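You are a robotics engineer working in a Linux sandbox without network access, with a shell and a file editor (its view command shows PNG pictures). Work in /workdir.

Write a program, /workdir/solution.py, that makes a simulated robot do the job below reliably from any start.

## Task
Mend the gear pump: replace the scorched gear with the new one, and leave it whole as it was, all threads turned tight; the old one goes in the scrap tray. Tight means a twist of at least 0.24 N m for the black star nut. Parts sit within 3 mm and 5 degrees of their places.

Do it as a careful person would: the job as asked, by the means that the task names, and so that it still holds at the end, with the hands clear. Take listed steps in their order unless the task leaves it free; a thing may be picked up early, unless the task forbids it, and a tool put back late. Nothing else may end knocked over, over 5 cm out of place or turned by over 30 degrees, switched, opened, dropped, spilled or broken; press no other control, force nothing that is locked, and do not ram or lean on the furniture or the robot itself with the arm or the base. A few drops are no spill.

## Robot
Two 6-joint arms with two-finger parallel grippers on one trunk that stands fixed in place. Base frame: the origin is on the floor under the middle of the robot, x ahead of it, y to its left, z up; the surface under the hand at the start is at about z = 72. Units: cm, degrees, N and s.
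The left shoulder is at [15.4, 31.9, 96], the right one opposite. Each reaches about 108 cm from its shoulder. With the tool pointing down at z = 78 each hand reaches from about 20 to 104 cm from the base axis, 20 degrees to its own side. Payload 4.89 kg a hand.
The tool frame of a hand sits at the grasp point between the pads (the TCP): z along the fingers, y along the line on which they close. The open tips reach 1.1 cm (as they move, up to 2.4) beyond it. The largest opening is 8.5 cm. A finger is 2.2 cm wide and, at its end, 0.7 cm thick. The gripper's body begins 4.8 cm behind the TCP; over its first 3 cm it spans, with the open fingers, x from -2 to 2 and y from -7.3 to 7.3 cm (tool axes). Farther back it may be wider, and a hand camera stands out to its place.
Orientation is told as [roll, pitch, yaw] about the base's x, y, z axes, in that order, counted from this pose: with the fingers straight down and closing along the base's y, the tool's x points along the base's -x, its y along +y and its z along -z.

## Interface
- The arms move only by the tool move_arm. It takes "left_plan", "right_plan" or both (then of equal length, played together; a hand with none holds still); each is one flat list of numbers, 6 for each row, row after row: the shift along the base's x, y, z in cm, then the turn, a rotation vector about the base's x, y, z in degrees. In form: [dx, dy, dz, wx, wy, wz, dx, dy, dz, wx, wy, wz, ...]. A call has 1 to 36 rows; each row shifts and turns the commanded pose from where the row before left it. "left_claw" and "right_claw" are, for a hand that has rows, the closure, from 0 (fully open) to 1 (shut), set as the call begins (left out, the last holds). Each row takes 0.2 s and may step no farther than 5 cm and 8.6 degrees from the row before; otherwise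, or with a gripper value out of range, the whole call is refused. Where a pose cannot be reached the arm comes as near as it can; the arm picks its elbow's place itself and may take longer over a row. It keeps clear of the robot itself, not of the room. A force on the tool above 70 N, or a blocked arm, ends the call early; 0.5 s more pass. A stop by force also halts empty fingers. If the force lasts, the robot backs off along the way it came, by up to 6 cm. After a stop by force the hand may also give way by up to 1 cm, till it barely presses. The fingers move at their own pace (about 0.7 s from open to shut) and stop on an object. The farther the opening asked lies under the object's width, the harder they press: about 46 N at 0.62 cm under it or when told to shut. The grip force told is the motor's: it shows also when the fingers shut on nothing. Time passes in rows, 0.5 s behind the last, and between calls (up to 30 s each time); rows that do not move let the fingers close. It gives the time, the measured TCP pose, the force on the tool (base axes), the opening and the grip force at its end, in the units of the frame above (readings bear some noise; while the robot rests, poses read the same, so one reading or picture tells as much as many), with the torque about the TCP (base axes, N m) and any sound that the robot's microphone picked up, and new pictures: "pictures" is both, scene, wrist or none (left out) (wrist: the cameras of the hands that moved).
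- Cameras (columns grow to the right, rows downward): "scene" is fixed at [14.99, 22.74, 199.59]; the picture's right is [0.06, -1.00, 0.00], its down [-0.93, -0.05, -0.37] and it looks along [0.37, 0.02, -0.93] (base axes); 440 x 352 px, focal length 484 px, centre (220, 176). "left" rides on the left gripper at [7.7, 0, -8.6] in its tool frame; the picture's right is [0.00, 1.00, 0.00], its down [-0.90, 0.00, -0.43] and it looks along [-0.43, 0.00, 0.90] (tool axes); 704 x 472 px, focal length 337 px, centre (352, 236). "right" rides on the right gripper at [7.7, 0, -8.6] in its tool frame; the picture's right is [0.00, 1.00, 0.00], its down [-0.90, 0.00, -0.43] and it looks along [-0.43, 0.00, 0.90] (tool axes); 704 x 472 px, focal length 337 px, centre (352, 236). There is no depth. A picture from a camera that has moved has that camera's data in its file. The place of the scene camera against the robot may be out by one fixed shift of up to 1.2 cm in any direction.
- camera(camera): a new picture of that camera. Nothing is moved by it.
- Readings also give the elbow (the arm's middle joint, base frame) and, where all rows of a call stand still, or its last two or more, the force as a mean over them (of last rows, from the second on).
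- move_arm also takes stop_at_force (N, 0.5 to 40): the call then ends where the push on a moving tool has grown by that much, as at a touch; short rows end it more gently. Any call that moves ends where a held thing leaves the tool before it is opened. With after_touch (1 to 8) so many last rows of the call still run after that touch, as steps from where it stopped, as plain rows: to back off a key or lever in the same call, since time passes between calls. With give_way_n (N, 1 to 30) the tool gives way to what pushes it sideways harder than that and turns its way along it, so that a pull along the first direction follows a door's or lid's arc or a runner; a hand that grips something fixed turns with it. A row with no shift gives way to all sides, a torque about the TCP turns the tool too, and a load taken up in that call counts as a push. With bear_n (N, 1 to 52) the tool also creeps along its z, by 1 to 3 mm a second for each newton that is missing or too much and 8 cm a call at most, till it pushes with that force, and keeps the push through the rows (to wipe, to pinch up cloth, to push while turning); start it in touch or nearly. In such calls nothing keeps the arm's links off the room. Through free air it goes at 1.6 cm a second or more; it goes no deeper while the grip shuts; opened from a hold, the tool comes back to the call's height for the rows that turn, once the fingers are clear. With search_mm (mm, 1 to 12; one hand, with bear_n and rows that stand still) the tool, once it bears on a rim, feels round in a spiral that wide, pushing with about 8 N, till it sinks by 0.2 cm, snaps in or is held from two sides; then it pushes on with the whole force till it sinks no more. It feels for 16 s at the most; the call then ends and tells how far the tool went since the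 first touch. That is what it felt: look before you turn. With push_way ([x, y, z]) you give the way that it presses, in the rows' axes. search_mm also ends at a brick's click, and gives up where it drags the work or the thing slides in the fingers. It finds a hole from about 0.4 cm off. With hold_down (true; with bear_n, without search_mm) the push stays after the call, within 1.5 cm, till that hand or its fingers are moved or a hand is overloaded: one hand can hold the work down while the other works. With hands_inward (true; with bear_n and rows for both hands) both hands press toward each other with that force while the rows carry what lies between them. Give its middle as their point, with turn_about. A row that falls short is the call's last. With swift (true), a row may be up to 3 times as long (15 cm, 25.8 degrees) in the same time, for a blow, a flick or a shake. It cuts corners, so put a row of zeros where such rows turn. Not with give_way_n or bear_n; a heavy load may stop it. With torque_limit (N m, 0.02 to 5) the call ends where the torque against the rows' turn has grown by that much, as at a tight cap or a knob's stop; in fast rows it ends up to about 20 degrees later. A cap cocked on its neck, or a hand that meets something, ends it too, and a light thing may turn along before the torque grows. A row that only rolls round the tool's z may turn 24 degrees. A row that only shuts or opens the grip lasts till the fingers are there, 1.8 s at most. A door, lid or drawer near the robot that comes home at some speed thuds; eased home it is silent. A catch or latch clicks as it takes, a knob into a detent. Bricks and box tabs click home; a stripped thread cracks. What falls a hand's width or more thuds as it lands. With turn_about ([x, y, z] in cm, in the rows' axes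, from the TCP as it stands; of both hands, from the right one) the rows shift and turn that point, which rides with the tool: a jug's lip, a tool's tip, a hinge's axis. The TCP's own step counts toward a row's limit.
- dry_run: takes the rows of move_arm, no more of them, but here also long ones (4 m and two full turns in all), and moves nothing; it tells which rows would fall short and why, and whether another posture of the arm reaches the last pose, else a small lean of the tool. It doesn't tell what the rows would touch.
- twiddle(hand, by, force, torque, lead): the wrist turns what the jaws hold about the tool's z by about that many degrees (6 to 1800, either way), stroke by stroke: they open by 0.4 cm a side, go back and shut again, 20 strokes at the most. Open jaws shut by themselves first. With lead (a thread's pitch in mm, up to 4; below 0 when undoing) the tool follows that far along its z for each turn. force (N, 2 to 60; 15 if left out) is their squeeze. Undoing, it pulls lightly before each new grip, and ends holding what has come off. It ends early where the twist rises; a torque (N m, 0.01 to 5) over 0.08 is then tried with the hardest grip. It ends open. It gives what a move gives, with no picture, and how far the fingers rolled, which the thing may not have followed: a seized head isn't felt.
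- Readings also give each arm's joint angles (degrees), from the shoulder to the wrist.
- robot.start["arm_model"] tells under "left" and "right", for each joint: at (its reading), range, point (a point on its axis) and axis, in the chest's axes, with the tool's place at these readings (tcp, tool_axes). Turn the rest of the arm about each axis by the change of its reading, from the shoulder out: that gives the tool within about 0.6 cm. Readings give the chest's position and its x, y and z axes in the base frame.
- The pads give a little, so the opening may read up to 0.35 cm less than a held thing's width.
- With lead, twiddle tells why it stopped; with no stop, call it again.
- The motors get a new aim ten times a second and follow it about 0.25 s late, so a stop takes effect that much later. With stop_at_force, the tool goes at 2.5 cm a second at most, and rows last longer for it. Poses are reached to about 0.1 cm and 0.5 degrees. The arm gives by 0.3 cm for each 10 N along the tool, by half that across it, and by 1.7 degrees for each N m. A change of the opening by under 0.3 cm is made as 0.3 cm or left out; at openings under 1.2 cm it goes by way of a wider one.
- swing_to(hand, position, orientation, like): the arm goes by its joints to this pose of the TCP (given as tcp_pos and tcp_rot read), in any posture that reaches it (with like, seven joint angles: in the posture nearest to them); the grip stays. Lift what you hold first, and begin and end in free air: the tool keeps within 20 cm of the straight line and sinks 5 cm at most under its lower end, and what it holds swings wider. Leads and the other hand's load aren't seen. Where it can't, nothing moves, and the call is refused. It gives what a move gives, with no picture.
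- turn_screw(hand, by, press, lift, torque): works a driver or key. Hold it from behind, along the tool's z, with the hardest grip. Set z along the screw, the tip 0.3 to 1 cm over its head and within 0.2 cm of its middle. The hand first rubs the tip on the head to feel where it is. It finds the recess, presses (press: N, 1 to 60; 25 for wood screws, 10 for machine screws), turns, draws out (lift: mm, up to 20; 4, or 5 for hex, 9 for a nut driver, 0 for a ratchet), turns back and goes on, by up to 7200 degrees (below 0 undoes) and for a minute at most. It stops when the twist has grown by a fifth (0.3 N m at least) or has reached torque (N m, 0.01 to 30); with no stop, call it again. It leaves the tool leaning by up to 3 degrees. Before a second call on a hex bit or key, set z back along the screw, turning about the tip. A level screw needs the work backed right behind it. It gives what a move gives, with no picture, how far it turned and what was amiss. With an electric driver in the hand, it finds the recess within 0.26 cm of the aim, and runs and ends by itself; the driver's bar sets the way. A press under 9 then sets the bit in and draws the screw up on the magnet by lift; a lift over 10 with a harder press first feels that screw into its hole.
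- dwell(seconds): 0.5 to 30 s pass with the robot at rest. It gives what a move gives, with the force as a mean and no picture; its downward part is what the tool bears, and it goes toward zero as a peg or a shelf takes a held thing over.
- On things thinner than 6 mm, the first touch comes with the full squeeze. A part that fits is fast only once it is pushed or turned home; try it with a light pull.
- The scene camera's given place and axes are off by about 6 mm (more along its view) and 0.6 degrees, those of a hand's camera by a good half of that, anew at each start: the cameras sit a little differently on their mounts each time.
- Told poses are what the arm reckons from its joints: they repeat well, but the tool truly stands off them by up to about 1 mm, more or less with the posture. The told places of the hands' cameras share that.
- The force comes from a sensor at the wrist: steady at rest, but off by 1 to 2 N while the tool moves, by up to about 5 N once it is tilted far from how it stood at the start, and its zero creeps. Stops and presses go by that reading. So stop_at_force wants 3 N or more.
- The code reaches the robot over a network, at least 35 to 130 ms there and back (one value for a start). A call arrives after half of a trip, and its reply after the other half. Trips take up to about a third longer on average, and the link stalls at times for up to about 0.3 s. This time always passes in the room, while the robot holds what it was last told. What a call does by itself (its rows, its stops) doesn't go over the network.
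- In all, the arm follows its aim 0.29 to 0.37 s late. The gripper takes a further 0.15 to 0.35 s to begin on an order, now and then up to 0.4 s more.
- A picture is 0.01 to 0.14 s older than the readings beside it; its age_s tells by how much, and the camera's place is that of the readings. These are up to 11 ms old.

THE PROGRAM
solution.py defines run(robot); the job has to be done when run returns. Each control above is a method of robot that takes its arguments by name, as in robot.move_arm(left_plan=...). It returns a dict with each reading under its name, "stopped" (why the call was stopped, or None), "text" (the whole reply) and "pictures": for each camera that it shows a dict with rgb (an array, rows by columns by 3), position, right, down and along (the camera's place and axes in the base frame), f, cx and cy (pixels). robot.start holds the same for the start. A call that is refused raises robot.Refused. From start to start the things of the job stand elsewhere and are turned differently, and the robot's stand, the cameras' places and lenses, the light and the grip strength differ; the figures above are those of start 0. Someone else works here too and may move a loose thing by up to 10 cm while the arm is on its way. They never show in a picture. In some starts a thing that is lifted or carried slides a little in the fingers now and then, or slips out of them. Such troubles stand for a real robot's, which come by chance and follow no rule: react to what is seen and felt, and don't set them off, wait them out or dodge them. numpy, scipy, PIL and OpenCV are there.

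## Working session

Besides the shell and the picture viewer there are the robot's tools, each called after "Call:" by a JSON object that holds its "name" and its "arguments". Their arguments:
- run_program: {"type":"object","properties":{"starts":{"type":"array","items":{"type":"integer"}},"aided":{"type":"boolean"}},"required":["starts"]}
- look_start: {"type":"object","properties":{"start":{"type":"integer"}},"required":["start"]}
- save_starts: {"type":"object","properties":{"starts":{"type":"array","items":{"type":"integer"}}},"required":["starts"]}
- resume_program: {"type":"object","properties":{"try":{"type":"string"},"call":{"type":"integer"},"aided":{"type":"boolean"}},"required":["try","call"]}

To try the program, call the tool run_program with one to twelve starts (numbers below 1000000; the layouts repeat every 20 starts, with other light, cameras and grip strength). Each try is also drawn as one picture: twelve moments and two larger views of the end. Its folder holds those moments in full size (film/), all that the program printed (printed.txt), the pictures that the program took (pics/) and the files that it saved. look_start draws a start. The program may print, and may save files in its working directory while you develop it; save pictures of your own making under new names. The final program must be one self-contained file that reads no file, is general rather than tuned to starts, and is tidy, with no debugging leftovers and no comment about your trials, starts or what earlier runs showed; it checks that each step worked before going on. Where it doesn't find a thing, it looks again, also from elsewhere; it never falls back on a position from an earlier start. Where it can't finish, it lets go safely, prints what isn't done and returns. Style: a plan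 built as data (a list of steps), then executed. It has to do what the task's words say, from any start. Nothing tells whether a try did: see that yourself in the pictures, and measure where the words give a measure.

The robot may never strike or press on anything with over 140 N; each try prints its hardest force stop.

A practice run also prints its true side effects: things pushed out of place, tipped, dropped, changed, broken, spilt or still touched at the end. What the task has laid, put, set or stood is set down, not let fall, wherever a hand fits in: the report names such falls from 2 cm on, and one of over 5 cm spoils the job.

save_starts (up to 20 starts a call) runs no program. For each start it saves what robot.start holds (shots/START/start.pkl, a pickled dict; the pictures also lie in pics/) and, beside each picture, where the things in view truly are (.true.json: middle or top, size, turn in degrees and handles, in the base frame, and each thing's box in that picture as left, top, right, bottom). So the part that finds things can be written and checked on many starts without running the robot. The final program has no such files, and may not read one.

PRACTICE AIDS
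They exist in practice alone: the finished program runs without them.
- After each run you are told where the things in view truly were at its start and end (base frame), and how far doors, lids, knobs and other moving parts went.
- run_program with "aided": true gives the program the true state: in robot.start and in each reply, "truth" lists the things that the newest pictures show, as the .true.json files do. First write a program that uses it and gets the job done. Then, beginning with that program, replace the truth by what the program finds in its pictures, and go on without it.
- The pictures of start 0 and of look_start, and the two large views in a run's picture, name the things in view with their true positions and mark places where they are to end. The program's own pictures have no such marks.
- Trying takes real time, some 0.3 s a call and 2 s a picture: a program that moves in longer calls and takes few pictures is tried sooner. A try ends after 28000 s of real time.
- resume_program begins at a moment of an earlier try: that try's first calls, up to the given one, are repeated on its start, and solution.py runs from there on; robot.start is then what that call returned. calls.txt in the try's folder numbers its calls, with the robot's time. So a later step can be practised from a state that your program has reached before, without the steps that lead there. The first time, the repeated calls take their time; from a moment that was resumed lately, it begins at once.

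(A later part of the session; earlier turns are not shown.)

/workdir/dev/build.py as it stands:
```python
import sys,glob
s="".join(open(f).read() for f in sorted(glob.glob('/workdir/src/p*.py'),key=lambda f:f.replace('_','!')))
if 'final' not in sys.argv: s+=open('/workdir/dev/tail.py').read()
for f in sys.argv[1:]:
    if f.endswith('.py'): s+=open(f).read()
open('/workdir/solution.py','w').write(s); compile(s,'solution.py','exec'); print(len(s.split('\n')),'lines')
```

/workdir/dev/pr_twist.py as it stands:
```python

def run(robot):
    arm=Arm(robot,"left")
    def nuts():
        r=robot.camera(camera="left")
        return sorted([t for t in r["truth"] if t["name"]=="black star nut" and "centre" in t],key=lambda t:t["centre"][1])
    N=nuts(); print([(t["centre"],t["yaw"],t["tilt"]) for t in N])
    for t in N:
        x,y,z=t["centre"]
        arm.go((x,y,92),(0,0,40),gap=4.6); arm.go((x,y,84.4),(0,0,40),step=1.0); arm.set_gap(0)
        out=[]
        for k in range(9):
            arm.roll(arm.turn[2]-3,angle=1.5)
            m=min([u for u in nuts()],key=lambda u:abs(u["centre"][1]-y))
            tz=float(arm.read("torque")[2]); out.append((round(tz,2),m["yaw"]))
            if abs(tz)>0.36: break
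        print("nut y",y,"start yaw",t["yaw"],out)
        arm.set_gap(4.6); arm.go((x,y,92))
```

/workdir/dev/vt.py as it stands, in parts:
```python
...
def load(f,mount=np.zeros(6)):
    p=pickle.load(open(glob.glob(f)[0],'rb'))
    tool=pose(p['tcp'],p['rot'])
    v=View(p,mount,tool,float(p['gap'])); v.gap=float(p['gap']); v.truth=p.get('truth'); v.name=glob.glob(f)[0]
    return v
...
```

Call:
{"name": "resume_program", "arguments": {"try": "runs/046_start105", "call": 737, "aided": true}}

```text
start 105: the program ran to its end; ended at 1300 s after 15 calls; force stops 0; side effects: none; picture: runs/048_start105/film.png
truly, at the start (base frame, cm): new gear middle [47.4, 4.4, 75.5], turned -62.0 degrees; bronze wear plate middle [49.5, 25.0, 78.6], turned -90.0 degrees; gear pump cover middle [49.5, 25.0, 80.3], turned -90.0 degrees; black star nut middle [49.5, 29.7, 82.3], turned -90.0 degrees; black star nut middle [49.5, 20.3, 82.3], turned -90.0 degrees; scrap top [60.0, 47.0, 72.4], turned -90.0 degrees; wooden gear holder middle [47.4, 4.4, 72.9], turned -62.0 degrees; scrap tray middle [60.0, 47.0, 73.5], turned -90.0 degrees; thin blue hose middle [49.2, -17.7, 72.4]; thin blue hose middle [38.5, -17.7, 72.4]
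truly, at the end (base frame, cm): bronze wear plate middle [49.6, 25.0, 78.6], turned -90.0 degrees; gear pump cover middle [49.5, 25.0, 80.3], turned -90.0 degrees; black star nut middle [49.5, 29.7, 82.3], turned -28.0 degrees; black star nut middle [49.5, 20.3, 82.3], turned 123.0 degrees; scorched gear middle [59.9, 47.3, 74.9], turned -54.0 degrees; scrap top [60.0, 47.0, 72.4], turned -90.0 degrees; scrap tray middle [60.0, 47.0, 73.5], turned -90.0 degrees; wooden gear holder middle [47.4, 4.4, 72.9], turned -62.0 degrees; gear pump leaflet middle [80.9, 31.6, 85.3], turned -91.0 degrees
[([49.5, 20.3, 82.3], 124.0, 0), ([49.5, 29.7, 82.3], -26.0, 0)]
nut y 20.3 start yaw 124.0 [(0.55, 123.0)]
nut y 29.7 start yaw -26.0 [(0.5, -28.0)]
```

Call:
{"name": "resume_program", "arguments": {"try": "runs/046_start106", "call": 558, "aided": true}}

```text
start 106: the program ran to its end; ended at 991 s after 21 calls; force stops 0; side effects: none; picture: runs/049_start106/film.png
truly, at the start (base frame, cm): new gear middle [50.8, 6.9, 75.5], turned -80.0 degrees; bronze wear plate middle [44.5, 25.0, 78.6], turned -90.0 degrees; gear pump cover middle [44.5, 25.0, 80.3], turned -90.0 degrees; black star nut middle [44.5, 29.7, 82.3], turned -90.0 degrees; black star nut middle [44.5, 20.3, 82.3], turned -90.0 degrees; scrap top [55.0, 47.0, 72.4], turned -90.0 degrees; wooden gear holder middle [50.8, 6.9, 72.9], turned -80.0 degrees; scrap tray middle [55.0, 47.0, 73.5], turned -90.0 degrees; gear pump leaflet middle [73.0, 17.1, 85.3], turned -88.0 degrees; thin blue hose middle [44.2, -17.7, 72.4]; thin blue hose middle [54.9, -17.7, 72.4]; thin blue hose middle [33.5, -17.7, 72.4]
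truly, at the end (base frame, cm): bronze wear plate middle [44.5, 25.0, 78.6], turned -90.0 degrees; gear pump cover middle [44.5, 25.1, 80.3], turned -90.0 degrees; black star nut middle [44.5, 29.7, 82.3], turned -22.0 degrees; black star nut middle [44.5, 20.3, 82.3], turned 92.0 degrees; scrap tray middle [55.0, 47.0, 73.5], turned -90.0 degrees; wooden gear holder middle [50.8, 6.9, 72.9], turned -80.0 degrees; gear pump leaflet middle [73.0, 17.1, 85.3], turned -88.0 degrees
[([44.5, 20.3, 82.3], 94.0, 0), ([44.5, 29.7, 82.3], -21.0, 0)]
nut y 20.3 start yaw 94.0 [(0.57, 92.0)]
nut y 29.7 start yaw -21.0 [(0.25, -21.0), (0.2, -21.0), (0.33, -21.0), (0.43, -22.0)]
```

```bash
cd /workdir && python dev/build.py final && md5sum solution.py dev/final_a.py
```

```text
1687 lines
339e0e79727d117af03179b6c1e8cd4d  solution.py
339e0e79727d117af03179b6c1e8cd4d  dev/final_a.py
```

Call:
{"name": "run_program", "arguments": {"starts": [110,111,112,113,114,115,116,117,118,119]}}

```text
start 110: the program ran to its end; ended at 822 s after 487 calls; force stops 0; side effects: none; picture: runs/050_start110/film.png
truly, at the start (base frame, cm): new gear middle [71.9, 19.3, 75.5], turned -95.0 degrees; bronze wear plate middle [59.5, 25.0, 78.6], turned -90.0 degrees; gear pump cover middle [59.5, 25.0, 80.3], turned -90.0 degrees; black star nut middle [59.5, 29.7, 82.3], turned -90.0 degrees; black star nut middle [59.5, 20.3, 82.3], turned -90.0 degrees; scrap top [70.0, 47.0, 72.4], turned -90.0 degrees; wooden gear holder middle [71.9, 19.3, 72.9], turned -95.0 degrees; thin blue hose middle [59.2, -17.7, 72.4]; thin blue hose middle [48.5, -17.7, 72.4]; thin blue hose middle [69.9, -17.7, 72.4]; scrap tray middle [70.0, 47.0, 73.5], turned -90.0 degrees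; gear pump leaflet middle [90.7, 20.7, 85.3], turned -85.0 degrees; blue hose coupler middle [56.9, -28.2, 72.8], turned -127.0 degrees; blue hose coupler middle [50.8, -28.2, 72.8], turned -146.0 degrees; blue hose coupler middle [61.5, -28.2, 72.8], turned -146.0 degrees
truly, at the end (base frame, cm): bronze wear plate middle [59.4, 25.0, 78.6], turned -90.0 degrees; gear pump cover middle [59.5, 25.0, 80.3], turned -90.0 degrees; black star nut middle [59.5, 29.7, 82.3], turned -19.0 degrees; black star nut middle [59.5, 20.3, 82.3], turned -19.0 degrees; scorched gear middle [70.1, 47.2, 74.9], turned -54.0 degrees; scrap top [70.0, 47.0, 72.4], turned -90.0 degrees; wooden gear holder middle [71.9, 19.3, 72.9], turned -95.0 degrees; scrap tray middle [70.0, 47.0, 73.5], turned -90.0 degrees; gear pump leaflet middle [90.7, 20.7, 85.3], turned -85.0 degrees
The pump is mended.

start 111: the program ran to its end; ended at 874 s after 491 calls; force stops 0; side effects: none; picture: runs/050_start111/film.png
truly, at the start (base frame, cm): new gear middle [61.6, 13.4, 75.5], turned -70.0 degrees; bronze wear plate middle [54.5, 25.0, 78.6], turned -90.0 degrees; gear pump cover middle [54.5, 25.0, 80.3], turned -90.0 degrees; black star nut middle [54.5, 29.7, 82.3], turned -90.0 degrees; black star nut middle [54.5, 20.3, 82.3], turned -90.0 degrees; scrap top [65.0, 47.0, 72.4], turned -90.0 degrees; wooden gear holder middle [61.6, 13.4, 72.9], turned -70.0 degrees; scrap tray middle [65.0, 47.0, 73.5], turned -90.0 degrees; thin blue hose middle [54.2, -17.7, 72.4]; thin blue hose middle [64.9, -17.7, 72.4]; thin blue hose middle [43.5, -17.7, 72.4]
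truly, at the end (base frame, cm): bronze wear plate middle [54.6, 25.0, 78.6], turned -90.0 degrees; gear pump cover middle [54.5, 25.0, 80.3], turned -90.0 degrees; black star nut middle [54.5, 29.7, 82.3], turned -19.0 degrees; black star nut middle [54.5, 20.3, 82.3], turned -24.0 degrees; scorched gear middle [65.0, 47.3, 74.9], turned -90.0 degrees; scrap top [65.0, 47.0, 72.4], turned -90.0 degrees; wooden gear holder middle [61.6, 13.4, 72.9], turned -70.0 degrees; scrap tray middle [65.0, 47.0, 73.5], turned -90.0 degrees; gear pump leaflet middle [85.1, 32.6, 85.3], turned -88.0 degrees
Trouble with the step to put the scorched gear in the scrap tray: the scorched gear is not in the hand.
The pump is mended.

start 112: the program ran to its end; ended at 785 s after 479 calls; force stops 0; side effects: none; picture: runs/050_start112/film.png
truly, at the start (base frame, cm): new gear middle [47.9, 4.9, 75.5], turned -104.0 degrees; bronze wear plate middle [49.5, 20.0, 78.6], turned -90.0 degrees; gear pump cover middle [49.5, 20.0, 80.3], turned -90.0 degrees; black star nut middle [49.5, 24.7, 82.3], turned -90.0 degrees; black star nut middle [49.5, 15.3, 82.3], turned -90.0 degrees; scrap top [60.0, 42.0, 72.4], turned -90.0 degrees; wooden gear holder middle [47.9, 4.9, 72.9], turned -104.0 degrees; gear pump leaflet middle [79.2, 16.1, 85.3], turned -91.0 degrees; scrap tray middle [60.0, 42.0, 73.5], turned -90.0 degrees; thin blue hose middle [59.9, -22.7, 72.4]; thin blue hose middle [49.2, -22.7, 72.4]
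truly, at the end (base frame, cm): bronze wear plate middle [49.5, 20.0, 78.6], turned -90.0 degrees; gear pump cover middle [49.5, 19.9, 80.3], turned -90.0 degrees; black star nut middle [49.5, 24.7, 82.3], turned -17.0 degrees; black star nut middle [49.5, 15.3, 82.3], turned -24.0 degrees; scorched gear middle [60.1, 42.1, 74.9], turned -90.0 degrees; scrap top [60.0, 42.0, 72.4], turned -90.0 degrees; wooden gear holder middle [47.9, 4.9, 72.9], turned -104.0 degrees; scrap tray middle [60.0, 42.0, 73.5], turned -90.0 degrees; gear pump leaflet middle [79.2, 16.1, 85.3], turned -91.0 degrees; blue hose coupler middle [36.2, -33.2, 72.8], turned -127.0 degrees
The pump is mended.

start 113: the program ran to its end; ended at 876 s after 487 calls; force stops 0; side effects: none; picture: runs/050_start113/film.png
truly, at the start (base frame, cm): new gear middle [64.6, 11.9, 75.5], turned -91.0 degrees; bronze wear plate middle [54.5, 30.0, 78.6], turned -90.0 degrees; gear pump cover middle [54.5, 30.0, 80.3], turned -90.0 degrees; black star nut middle [54.5, 34.7, 82.3], turned -90.0 degrees; black star nut middle [54.5, 25.3, 82.3], turned -90.0 degrees; scrap top [65.0, 52.0, 72.4], turned -90.0 degrees; thin blue hose middle [43.5, -12.7, 72.4]; thin blue hose middle [54.2, -12.7, 72.4]; scrap tray middle [65.0, 52.0, 73.5], turned -90.0 degrees; wooden gear holder middle [64.6, 11.9, 72.9], turned -91.0 degrees; thin blue hose middle [64.9, -12.7, 72.4]; blue hose coupler middle [45.8, -23.2, 72.8], turned -146.0 degrees
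truly, at the end (base frame, cm): bronze wear plate middle [54.5, 30.0, 78.6], turned -90.0 degrees; gear pump cover middle [54.5, 30.0, 80.3], turned -90.0 degrees; black star nut middle [54.5, 34.7, 82.3], turned -24.0 degrees; black star nut middle [54.5, 25.3, 82.3], turned -17.0 degrees; scorched gear middle [65.1, 52.2, 74.9], turned -54.0 degrees; scrap top [65.0, 52.0, 72.4], turned -90.0 degrees; wooden gear holder middle [64.6, 11.9, 72.9], turned -91.0 degrees; gear pump leaflet middle [82.3, 32.5, 85.3], turned -93.0 degrees; scrap tray middle [65.0, 52.0, 73.5], turned -90.0 degrees
The pump is mended.

start 114: the program ran to its end; ended at 843 s after 486 calls; force stops 0; side effects: none; picture: runs/050_start114/film.png
truly, at the start (base frame, cm): new gear middle [48.5, -0.5, 75.5], turned -119.0 degrees; bronze wear plate middle [39.5, 15.0, 78.6], turned -90.0 degrees; gear pump cover middle [39.5, 15.0, 80.3], turned -90.0 degrees; black star nut middle [39.5, 19.7, 82.3], turned -90.0 degrees; black star nut middle [39.5, 10.3, 82.3], turned -90.0 degrees; scrap top [50.0, 37.0, 72.4], turned -90.0 degrees; gear pump leaflet middle [68.8, 11.4, 85.3], turned -93.0 degrees; wooden gear holder middle [48.5, -0.5, 72.9], turned -119.0 degrees; scrap tray middle [50.0, 37.0, 73.5], turned -90.0 degrees; thin blue hose middle [49.9, -27.7, 72.4]; thin blue hose middle [39.2, -27.7, 72.4]
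truly, at the end (base frame, cm): bronze wear plate middle [39.6, 15.0, 78.6], turned -90.0 degrees; gear pump cover middle [39.6, 15.0, 80.3], turned -90.0 degrees; black star nut middle [39.5, 19.7, 82.3], turned -22.0 degrees; black star nut middle [39.5, 10.3, 82.3], turned -19.0 degrees; scorched gear middle [50.0, 37.3, 74.9], turned -54.0 degrees; scrap top [50.0, 37.0, 72.4], turned -90.0 degrees; wooden gear holder middle [48.5, -0.5, 72.9], turned -119.0 degrees; scrap tray middle [50.0, 37.0, 73.5], turned -90.0 degrees; gear pump leaflet middle [68.8, 11.4, 85.3], turned -93.0 degrees; blue hose coupler middle [30.8, -38.2, 72.8], turned -146.0 degrees; blue hose coupler middle [26.2, -38.2, 72.8], turned -127.0 degrees; blue hose coupler middle [36.9, -38.2, 72.8], turned -127.0 degrees; blue hose coupler middle [41.5, -38.2, 72.8], turned -146.0 degrees; hose chart middle [66.9, -60.0, 85.3], turned -90.0 degrees; blue hose coupler middle [47.6, -38.2, 72.8], turned -127.0 degrees
The pump is mended.

start 115: the program ran to its end; ended at 841 s after 492 calls; force stops 0; side effects: none; picture: runs/050_start115/film.png
truly, at the start (base frame, cm): new gear middle [57.3, -2.0, 75.5], turned -113.0 degrees; bronze wear plate middle [59.5, 15.0, 78.6], turned -90.0 degrees; gear pump cover middle [59.5, 15.0, 80.3], turned -90.0 degrees; black star nut middle [59.5, 19.7, 82.3], turned -90.0 degrees; black star nut middle [59.5, 10.3, 82.3], turned -90.0 degrees; scrap top [70.0, 37.0, 72.4], turned -90.0 degrees; wooden gear holder middle [57.3, -2.0, 72.9], turned -113.0 degrees; thin blue hose middle [59.2, -27.7, 72.4]; thin blue hose middle [48.5, -27.7, 72.4]; scrap tray middle [70.0, 37.0, 73.5], turned -90.0 degrees; thin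 blue hose middle [69.9, -27.7, 72.4]; blue hose coupler middle [56.9, -38.2, 72.8], turned -127.0 degrees; blue hose coupler middle [50.8, -38.2, 72.8], turned -146.0 degrees; blue hose coupler middle [61.5, -38.2, 72.8], turned -146.0 degrees; blue hose coupler middle [46.2, -38.2, 72.8], turned -127.0 degrees; blue hose coupler middle [67.6, -38.2, 72.8], turned -127.0 degrees
truly, at the end (base frame, cm): bronze wear plate middle [59.6, 15.0, 78.6], turned -90.0 degrees; gear pump cover middle [59.5, 15.0, 80.3], turned -90.0 degrees; black star nut middle [59.5, 19.7, 82.3], turned 167.0 degrees; black star nut middle [59.5, 10.3, 82.3], turned -20.0 degrees; scorched gear middle [70.0, 37.2, 74.9], turned -54.0 degrees; scrap top [70.0, 37.0, 72.4], turned -90.0 degrees; wooden gear holder middle [57.2, -2.0, 72.9], turned -113.0 degrees; scrap tray middle [70.0, 37.0, 73.5], turned -90.0 degrees; gear pump leaflet middle [87.9, 20.2, 85.3], turned -92.0 degrees; blue hose coupler middle [46.2, -38.2, 72.8], turned -127.0 degrees
The pump is mended.

start 116: the program ran to its end; ended at 847 s after 485 calls; force stops 0; side effects: none; picture: runs/050_start116/film.png
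truly, at the start (base frame, cm): new gear middle [50.6, 9.2, 75.5], turned -73.0 degrees; bronze wear plate middle [39.5, 30.0, 78.6], turned -90.0 degrees; gear pump cover middle [39.5, 30.0, 80.3], turned -90.0 degrees; black star nut middle [39.5, 34.7, 82.3], turned -90.0 degrees; black star nut middle [39.5, 25.3, 82.3], turned -90.0 degrees; scrap top [50.0, 52.0, 72.4], turned -90.0 degrees; scrap tray middle [50.0, 52.0, 73.5], turned -90.0 degrees; wooden gear holder middle [50.6, 9.2, 72.9], turned -73.0 degrees; thin blue hose middle [49.9, -12.7, 72.4]; gear pump leaflet middle [71.3, 26.7, 85.3], turned -96.0 degrees; thin blue hose middle [39.2, -12.7, 72.4]; blue hose coupler middle [52.2, -23.2, 72.8], turned -146.0 degrees; blue hose coupler middle [47.6, -23.2, 72.8], turned -127.0 degrees; blue hose coupler middle [41.5, -23.2, 72.8], turned -146.0 degrees
truly, at the end (base frame, cm): bronze wear plate middle [39.5, 30.0, 78.6], turned -90.0 degrees; gear pump cover middle [39.5, 30.0, 80.3], turned -90.0 degrees; black star nut middle [39.5, 34.7, 82.3], turned -24.0 degrees; black star nut middle [39.5, 25.3, 82.3], turned -19.0 degrees; scorched gear middle [50.0, 52.3, 74.9], turned -54.0 degrees; scrap top [50.0, 52.0, 72.4], turned -90.0 degrees; wooden gear holder middle [50.6, 9.2, 72.9], turned -73.0 degrees; scrap tray middle [50.0, 52.0, 73.5], turned -90.0 degrees; gear pump leaflet middle [71.3, 26.7, 85.3], turned -96.0 degrees
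The pump is mended.

start 117: the program ran to its end; ended at 819 s after 482 calls; force stops 0; side effects: none; picture: runs/050_start117/film.png
truly, at the start (base frame, cm): new gear middle [61.2, 20.2, 75.5], turned -107.0 degrees; bronze wear plate middle [49.5, 25.0, 78.6], turned -90.0 degrees; gear pump cover middle [49.5, 25.0, 80.3], turned -90.0 degrees; black star nut middle [49.5, 29.7, 82.3], turned -90.0 degrees; black star nut middle [49.5, 20.3, 82.3], turned -90.0 degrees; scrap top [60.0, 47.0, 72.4], turned -90.0 degrees; scrap tray middle [60.0, 47.0, 73.5], turned -90.0 degrees; wooden gear holder middle [61.2, 20.2, 72.9], turned -107.0 degrees; gear pump leaflet middle [78.9, 18.9, 85.3], turned -92.0 degrees; thin blue hose middle [49.2, -17.7, 72.4]; thin blue hose middle [38.5, -17.7, 72.4]; thin blue hose middle [59.9, -17.7, 72.4]
truly, at the end (base frame, cm): bronze wear plate middle [49.5, 25.0, 78.6], turned -90.0 degrees; gear pump cover middle [49.5, 25.1, 80.3], turned -90.0 degrees; black star nut middle [49.5, 29.7, 82.3], turned -20.0 degrees; black star nut middle [49.5, 20.3, 82.3], turned -21.0 degrees; scorched gear middle [59.9, 47.3, 74.9], turned -54.0 degrees; scrap top [60.0, 47.0, 72.4], turned -90.0 degrees; wooden gear holder middle [61.2, 20.2, 72.9], turned -107.0 degrees; scrap tray middle [60.0, 47.0, 73.5], turned -90.0 degrees; gear pump leaflet middle [78.9, 18.9, 85.3], turned -92.0 degrees
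The pump is mended.

start 118: the program ran to its end; ended at 997 s after 570 calls; force stops 0; side effects: none; picture: runs/050_start118/film.png
truly, at the start (base frame, cm): new gear middle [59.3, -1.6, 75.5], turned -112.0 degrees; bronze wear plate middle [49.5, 20.0, 78.6], turned -90.0 degrees; gear pump cover middle [49.5, 20.0, 80.3], turned -90.0 degrees; black star nut middle [49.5, 24.7, 82.3], turned -90.0 degrees; black star nut middle [49.5, 15.3, 82.3], turned -90.0 degrees; scrap top [60.0, 42.0, 72.4], turned -90.0 degrees; scrap tray middle [60.0, 42.0, 73.5], turned -90.0 degrees; wooden gear holder middle [59.3, -1.6, 72.9], turned -112.0 degrees; thin blue hose middle [49.2, -22.7, 72.4]
truly, at the end (base frame, cm): bronze wear plate middle [49.4, 20.0, 78.6], turned -90.0 degrees; gear pump cover middle [49.6, 20.0, 80.3], turned -90.0 degrees; black star nut middle [49.5, 24.7, 82.3], turned 43.0 degrees; black star nut middle [49.5, 15.3, 82.3], turned -31.0 degrees; scorched gear middle [59.9, 42.3, 74.9], turned -54.0 degrees; scrap top [60.0, 42.0, 72.4], turned -90.0 degrees; wooden gear holder middle [59.3, -1.6, 72.9], turned -112.0 degrees; scrap tray middle [60.0, 42.0, 73.5], turned -90.0 degrees; gear pump leaflet middle [79.6, 24.5, 85.3], turned -82.0 degrees; blue hose coupler middle [36.2, -33.2, 72.8], turned -127.0 degrees
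Trouble with the step to take off the second nut: a move was stopped (stopped in row 5 (left hand): the held thing left the tool; the commanded pose is now the measured one).
The pump is mended.

start 119: the program ran to its end; ended at 817 s after 483 calls; force stops 0; side effects: none; picture: runs/050_start119/film.png
truly, at the start (base frame, cm): new gear middle [56.5, 5.3, 75.5], turned -121.0 degrees; bronze wear plate middle [54.5, 20.0, 78.6], turned -90.0 degrees; gear pump cover middle [54.5, 20.0, 80.3], turned -90.0 degrees; black star nut middle [54.5, 24.7, 82.3], turned -90.0 degrees; black star nut middle [54.5, 15.3, 82.3], turned -90.0 degrees; scrap top [65.0, 42.0, 72.4], turned -90.0 degrees; wooden gear holder middle [56.5, 5.3, 72.9], turned -121.0 degrees; gear pump leaflet middle [82.3, 9.7, 85.3], turned -90.0 degrees; thin blue hose middle [54.2, -22.7, 72.4]; scrap tray middle [65.0, 42.0, 73.5], turned -90.0 degrees; thin blue hose middle [64.9, -22.7, 72.4]; thin blue hose middle [43.5, -22.7, 72.4]
truly, at the end (base frame, cm): bronze wear plate middle [54.5, 20.0, 78.6], turned -90.0 degrees; gear pump cover middle [54.6, 20.0, 80.3], turned -90.0 degrees; black star nut middle [54.5, 24.7, 82.3], turned -18.0 degrees; black star nut middle [54.5, 15.3, 82.3], turned -22.0 degrees; scorched gear middle [65.0, 42.3, 74.9], turned -90.0 degrees; scrap top [65.0, 42.0, 72.4], turned -90.0 degrees; wooden gear holder middle [56.5, 5.3, 72.9], turned -121.0 degrees; scrap tray middle [65.0, 42.0, 73.5], turned -90.0 degrees; gear pump leaflet middle [82.3, 9.7, 85.3], turned -90.0 degrees
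The pump is mended.
```

```bash
cd /workdir; ls runs/050_start111/pics | head -8; cat runs/050_start111/pics/$(ls runs/050_start111/pics | grep json | sed -n 20p); echo; cat dev/m2.py
```

```text
000_left.json
000_left.png
000_right.json
000_right.png
000_scene.json
000_scene.png
005_left.json
005_left.png
{"position": [61.17, 16.57, 93.67], "right": [-0.4908, -0.8713, 0.0002], "down": [-0.786, 0.4428, 0.4314], "along": [-0.3759, 0.2116, -0.9022], "f": 336.9, "cx": 352.0, "cy": 236.0, "age_s": 0.07}
import sys,pickle,glob,numpy as np
from PIL import Image,ImageDraw
# m2.py cols width files...
cols,W=int(sys.argv[1]),int(sys.argv[2]); fs=sum([sorted(glob.glob('/workdir/runs/'+a)) for a in sys.argv[3:]],[]); H=int(W*472/704)
S=Image.new('RGB',(W*cols,H*((len(fs)+cols-1)//cols)))
for i,f in enumerate(fs):
    im=Image.fromarray(np.asarray(pickle.load(open(f,'rb'))['rgb']).astype(np.uint8)) if f.endswith('pkl') else Image.open(f).convert('RGB')
    s=min(W/im.width,H/im.height); im=im.resize((int(im.width*s),int(im.height*s)),Image.LANCZOS); ImageDraw.Draw(im).text((3,3),f[14:],fill=(255,255,0)); S.paste(im,(i%cols*W,i//cols*H))
S.save('/workdir/view/m1.png')
```

```bash
cd /workdir && cat > dev/gearcheck.py <<'EOF'
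import glob,json,numpy as np,sys
from PIL import Image,ImageDraw
P={0:(59.5,25),1:(49.5,20),2:(54.5,20),3:(59.5,25),4:(39.5,15),5:(49.5,25),6:(44.5,25),7:(44.5,25),8:(54.5,15),9:(54.5,15),10:(59.5,25),11:(54.5,25),12:(49.5,20),13:(54.5,30),14:(39.5,15),15:(59.5,15),16:(39.5,30),17:(49.5,25),18:(49.5,20),19:(54.5,20)}
ds=sorted(glob.glob('runs/046_*')+glob.glob('runs/050_*')); W,H=150,110
S=Image.new('RGB',(W*8,H*5))
for i,d in enumerate(ds):
    x,y=P[int(d.split('start')[1])%20]; C=[]
    for f in sorted(glob.glob(d+'/pics/*_left.json')):
        j=json.load(open(f)); p=np.array(j['position']); a=np.array(j['along']); t=p-7.7*np.r_[-a[:2]/np.linalg.norm(a[:2]),0]-(0,0,8.6)
        C.append((f,j,t-(x,y,72)))
    before=[c for c in C[8:] if np.linalg.norm(c[2]-(0,0,16))<0.7][0]
    after=[c for c in C if np.linalg.norm(c[2]-(0,-1.62,15))<0.7][-1]
    for k,(f,j,t) in enumerate((before,after)):
        q=np.array([x,y,78.2])-j['position']; z=q@j['along']; u,v=j['cx']+j['f']*(q@j['right'])/z,j['cy']+j['f']*(q@j['down'])/z
        im=Image.open(f[:-4]+'png').convert('RGB').crop((int(u-75),int(v-80),int(u+75),int(v+80))).rotate(90,expand=True).crop((5,20,155,130))
        ImageDraw.Draw(im).text((2,2),d[-3:]+(' before',' after')[k],fill=(255,255,0)); S.paste(im,((i%4*2+k)*W,i//4*H))
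S.save('view/gears.png')
EOF
python dev/gearcheck.py
```

```text
(no output)
```

View /workdir/view/gears.png

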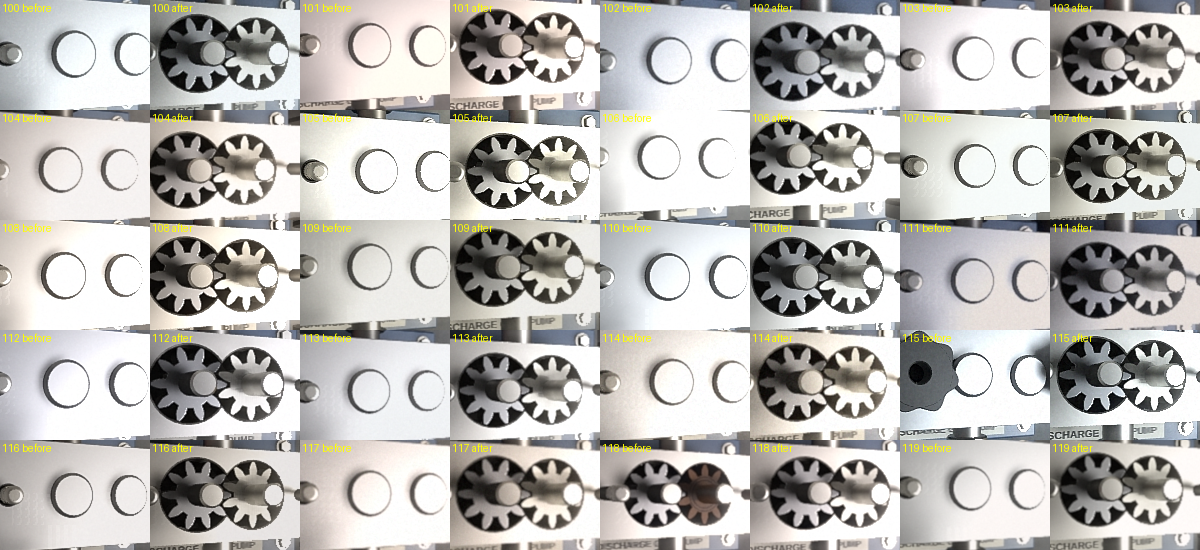

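```bash
cd /workdir && python dev/build.py final dev/pr_twist.py; tail -1 runs/050_start115/calls.txt; tail -1 runs/050_start118/calls.txt; python - <<'EOF'
import glob,json,numpy as np
for d,lo,hi in (('runs/050_start111',195,245),('runs/050_start118',125,190)):
    print(d)
    for f in sorted(glob.glob(d+'/pics/*_left.json')):
        n=int(f.split('/')[-1][:3])
        if lo<=n<=hi:
            j=json.load(open(f)); p=np.array(j['position']); a=np.array(j['along']); print(n,(p-7.7*np.r_[-a[:2]/np.linalg.norm(a[:2]),0]-(0,0,8.6)).round(1),end='; ')
    print()
EOF
```

```text
1705 lines
492 840.8 s camera
570 997.0 s camera
runs/050_start111
198 [68.5 23.1 81.2]; 202 [54.4 25.  87.6]; 206 [54.4 25.  81.6]; 213 [48.5 47.  77.6]; 220 [48.5 47.  80.7]; 225 [54.5 25.  86.4]; 229 [54.5 25.  80.4]; 235 [50.5  7.  77.2]; 243 [50.5  7.  80.2]; 
runs/050_start118
129 [49.8 24.7 89.9]; 133 [49.8 24.7 84. ]; 148 [49.3 24.9 84.1]; 162 [49.3 24.9 84.4]; 180 [49.3 24.8 84.6]; 
```

Call:
{"name": "resume_program", "arguments": {"try": "runs/050_start115", "call": 492, "aided": true}}

```text
start 115: the program ran to its end; ended at 863 s after 19 calls; force stops 0; side effects: none; picture: runs/051_start115/film.png
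truly, at the start (base frame, cm): new gear middle [57.3, -2.0, 75.5], turned -113.0 degrees; bronze wear plate middle [59.5, 15.0, 78.6], turned -90.0 degrees; gear pump cover middle [59.5, 15.0, 80.3], turned -90.0 degrees; black star nut middle [59.5, 19.7, 82.3], turned -90.0 degrees; black star nut middle [59.5, 10.3, 82.3], turned -90.0 degrees; scrap top [70.0, 37.0, 72.4], turned -90.0 degrees; wooden gear holder middle [57.3, -2.0, 72.9], turned -113.0 degrees; thin blue hose middle [59.2, -27.7, 72.4]; thin blue hose middle [48.5, -27.7, 72.4]; scrap tray middle [70.0, 37.0, 73.5], turned -90.0 degrees; thin blue hose middle [69.9, -27.7, 72.4]; blue hose coupler middle [56.9, -38.2, 72.8], turned -127.0 degrees; blue hose coupler middle [50.8, -38.2, 72.8], turned -146.0 degrees; blue hose coupler middle [61.5, -38.2, 72.8], turned -146.0 degrees; blue hose coupler middle [46.2, -38.2, 72.8], turned -127.0 degrees; blue hose coupler middle [67.6, -38.2, 72.8], turned -127.0 degrees
truly, at the end (base frame, cm): bronze wear plate middle [59.6, 15.0, 78.6], turned -90.0 degrees; gear pump cover middle [59.5, 15.0, 80.3], turned -90.0 degrees; black star nut middle [59.5, 19.7, 82.3], turned 167.0 degrees; black star nut middle [59.5, 10.3, 82.3], turned -21.0 degrees; scorched gear middle [70.0, 37.2, 74.9], turned -54.0 degrees; scrap tray middle [70.0, 37.0, 73.5], turned -90.0 degrees; wooden gear holder middle [57.2, -2.0, 72.9], turned -113.0 degrees; gear pump leaflet middle [87.9, 20.2, 85.3], turned -92.0 degrees; blue hose coupler middle [46.2, -38.2, 72.8], turned -127.0 degrees
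[([59.5, 10.3, 82.3], -20.0, 0), ([59.5, 19.7, 82.3], 167.0, 0)]
nut y 10.3 start yaw -20.0 [(0.28, -20.0), (0.26, -20.0), (0.37, -21.0)]
nut y 19.7 start yaw 167.0 [(0.5, 167.0)]
```

Call:
{"name": "resume_program", "arguments": {"try": "runs/050_start118", "call": 570, "aided": true}}

```text
start 118: the program ran to its end; ended at 1018 s after 15 calls; force stops 0; side effects: none; picture: runs/052_start118/film.png
truly, at the start (base frame, cm): new gear middle [59.3, -1.6, 75.5], turned -112.0 degrees; bronze wear plate middle [49.5, 20.0, 78.6], turned -90.0 degrees; gear pump cover middle [49.5, 20.0, 80.3], turned -90.0 degrees; black star nut middle [49.5, 24.7, 82.3], turned -90.0 degrees; black star nut middle [49.5, 15.3, 82.3], turned -90.0 degrees; scrap top [60.0, 42.0, 72.4], turned -90.0 degrees; scrap tray middle [60.0, 42.0, 73.5], turned -90.0 degrees; wooden gear holder middle [59.3, -1.6, 72.9], turned -112.0 degrees; thin blue hose middle [49.2, -22.7, 72.4]
truly, at the end (base frame, cm): bronze wear plate middle [49.4, 20.0, 78.6], turned -90.0 degrees; gear pump cover middle [49.6, 20.0, 80.3], turned -90.0 degrees; black star nut middle [49.5, 24.7, 82.3], turned 41.0 degrees; black star nut middle [49.5, 15.3, 82.3], turned -31.0 degrees; scrap tray middle [60.0, 42.0, 73.5], turned -90.0 degrees; gear pump leaflet middle [79.6, 24.5, 85.3], turned -82.0 degrees; wooden gear holder middle [59.3, -1.6, 72.9], turned -112.0 degrees; blue hose coupler middle [36.2, -33.2, 72.8], turned -127.0 degrees
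[([49.5, 15.3, 82.3], -31.0, 0), ([49.5, 24.7, 82.3], 43.0, 0)]
nut y 15.3 start yaw -31.0 [(0.57, -31.0)]
nut y 24.7 start yaw 43.0 [(0.38, 41.0)]
```

```bash
cd /workdir && python dev/build.py final && md5sum solution.py dev/final_a.py; python - <<'EOF'
import glob,json,numpy as np
for d,lo,hi in (('runs/050_start111',245,300),('runs/050_start118',181,290)):
    print(d)
    for f in sorted(glob.glob(d+'/pics/*_left.json')):
        n=int(f.split('/')[-1][:3])
        if lo<=n<=hi:
            j=json.load(open(f)); p=np.array(j['position']); a=np.array(j['along']); print(n,(p-7.7*np.r_[-a[:2]/np.linalg.norm(a[:2]),0]-(0,0,8.6)).round(1),end='; ')
    print()
EOF
```

```text
1687 lines
339e0e79727d117af03179b6c1e8cd4d  solution.py
339e0e79727d117af03179b6c1e8cd4d  dev/final_a.py
runs/050_start111
246 [54.4 25.1 88. ]; 249 [54.4 23.5 87. ]; 252 [54.4 23.4 81. ]; 261 [54.4 23.4 87. ]; 264 [54.4 23.4 81. ]; 269 [64.8 47.3 89. ]; 273 [64.9 47.3 80.6]; 282 [64.9 47.3 83.7]; 285 [54.4 25.  88. ]; 289 [61.5 13.4 84.2]; 292 [61.5 13.3 78.2]; 298 [54.4 23.4 84.2]; 
runs/050_start118
199 [ 48.1  34.1 107.2]; 202 [ 48.1   6.  107.2]; 205 [ 55.7  17.8 109.9]; 208 [ 67.4  13.1 107.8]; 211 [ 67.4  31.2 107.8]; 216 [52.8 20.1 84.8]; 221 [65.2 12.3 84.9]; 227 [66.6 27.3 84.9]; 267 [63.6 18.3 77.8]; 277 [54.8 18.  85. ]; 283 [67.2 10.1 85. ]; 288 [66.8 22.7 85. ]; 
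```

```bash
cd /workdir && python dev/m2.py 4 320 '050_start111/pics/252_left.png' '050_start111/pics/261_left.png' '050_start111/pics/264_left.png' '050_start111/pics/282_left.png' '050_start118/pics/199_left.png' '050_start118/pics/216_left.png' '050_start118/pics/267_left.png' '050_start118/pics/277_left.png'
```

```text
(no output)
```

View /workdir/view/m1.png

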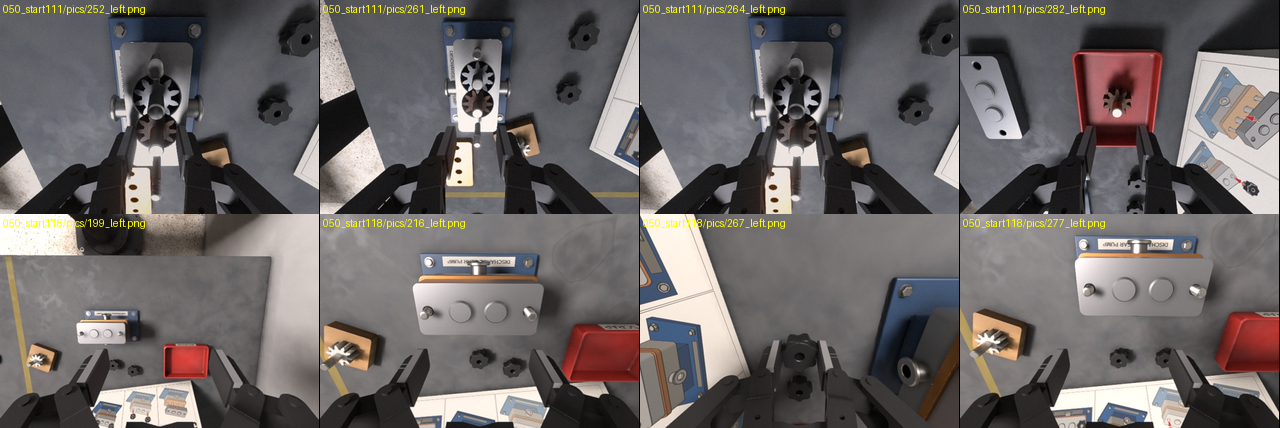

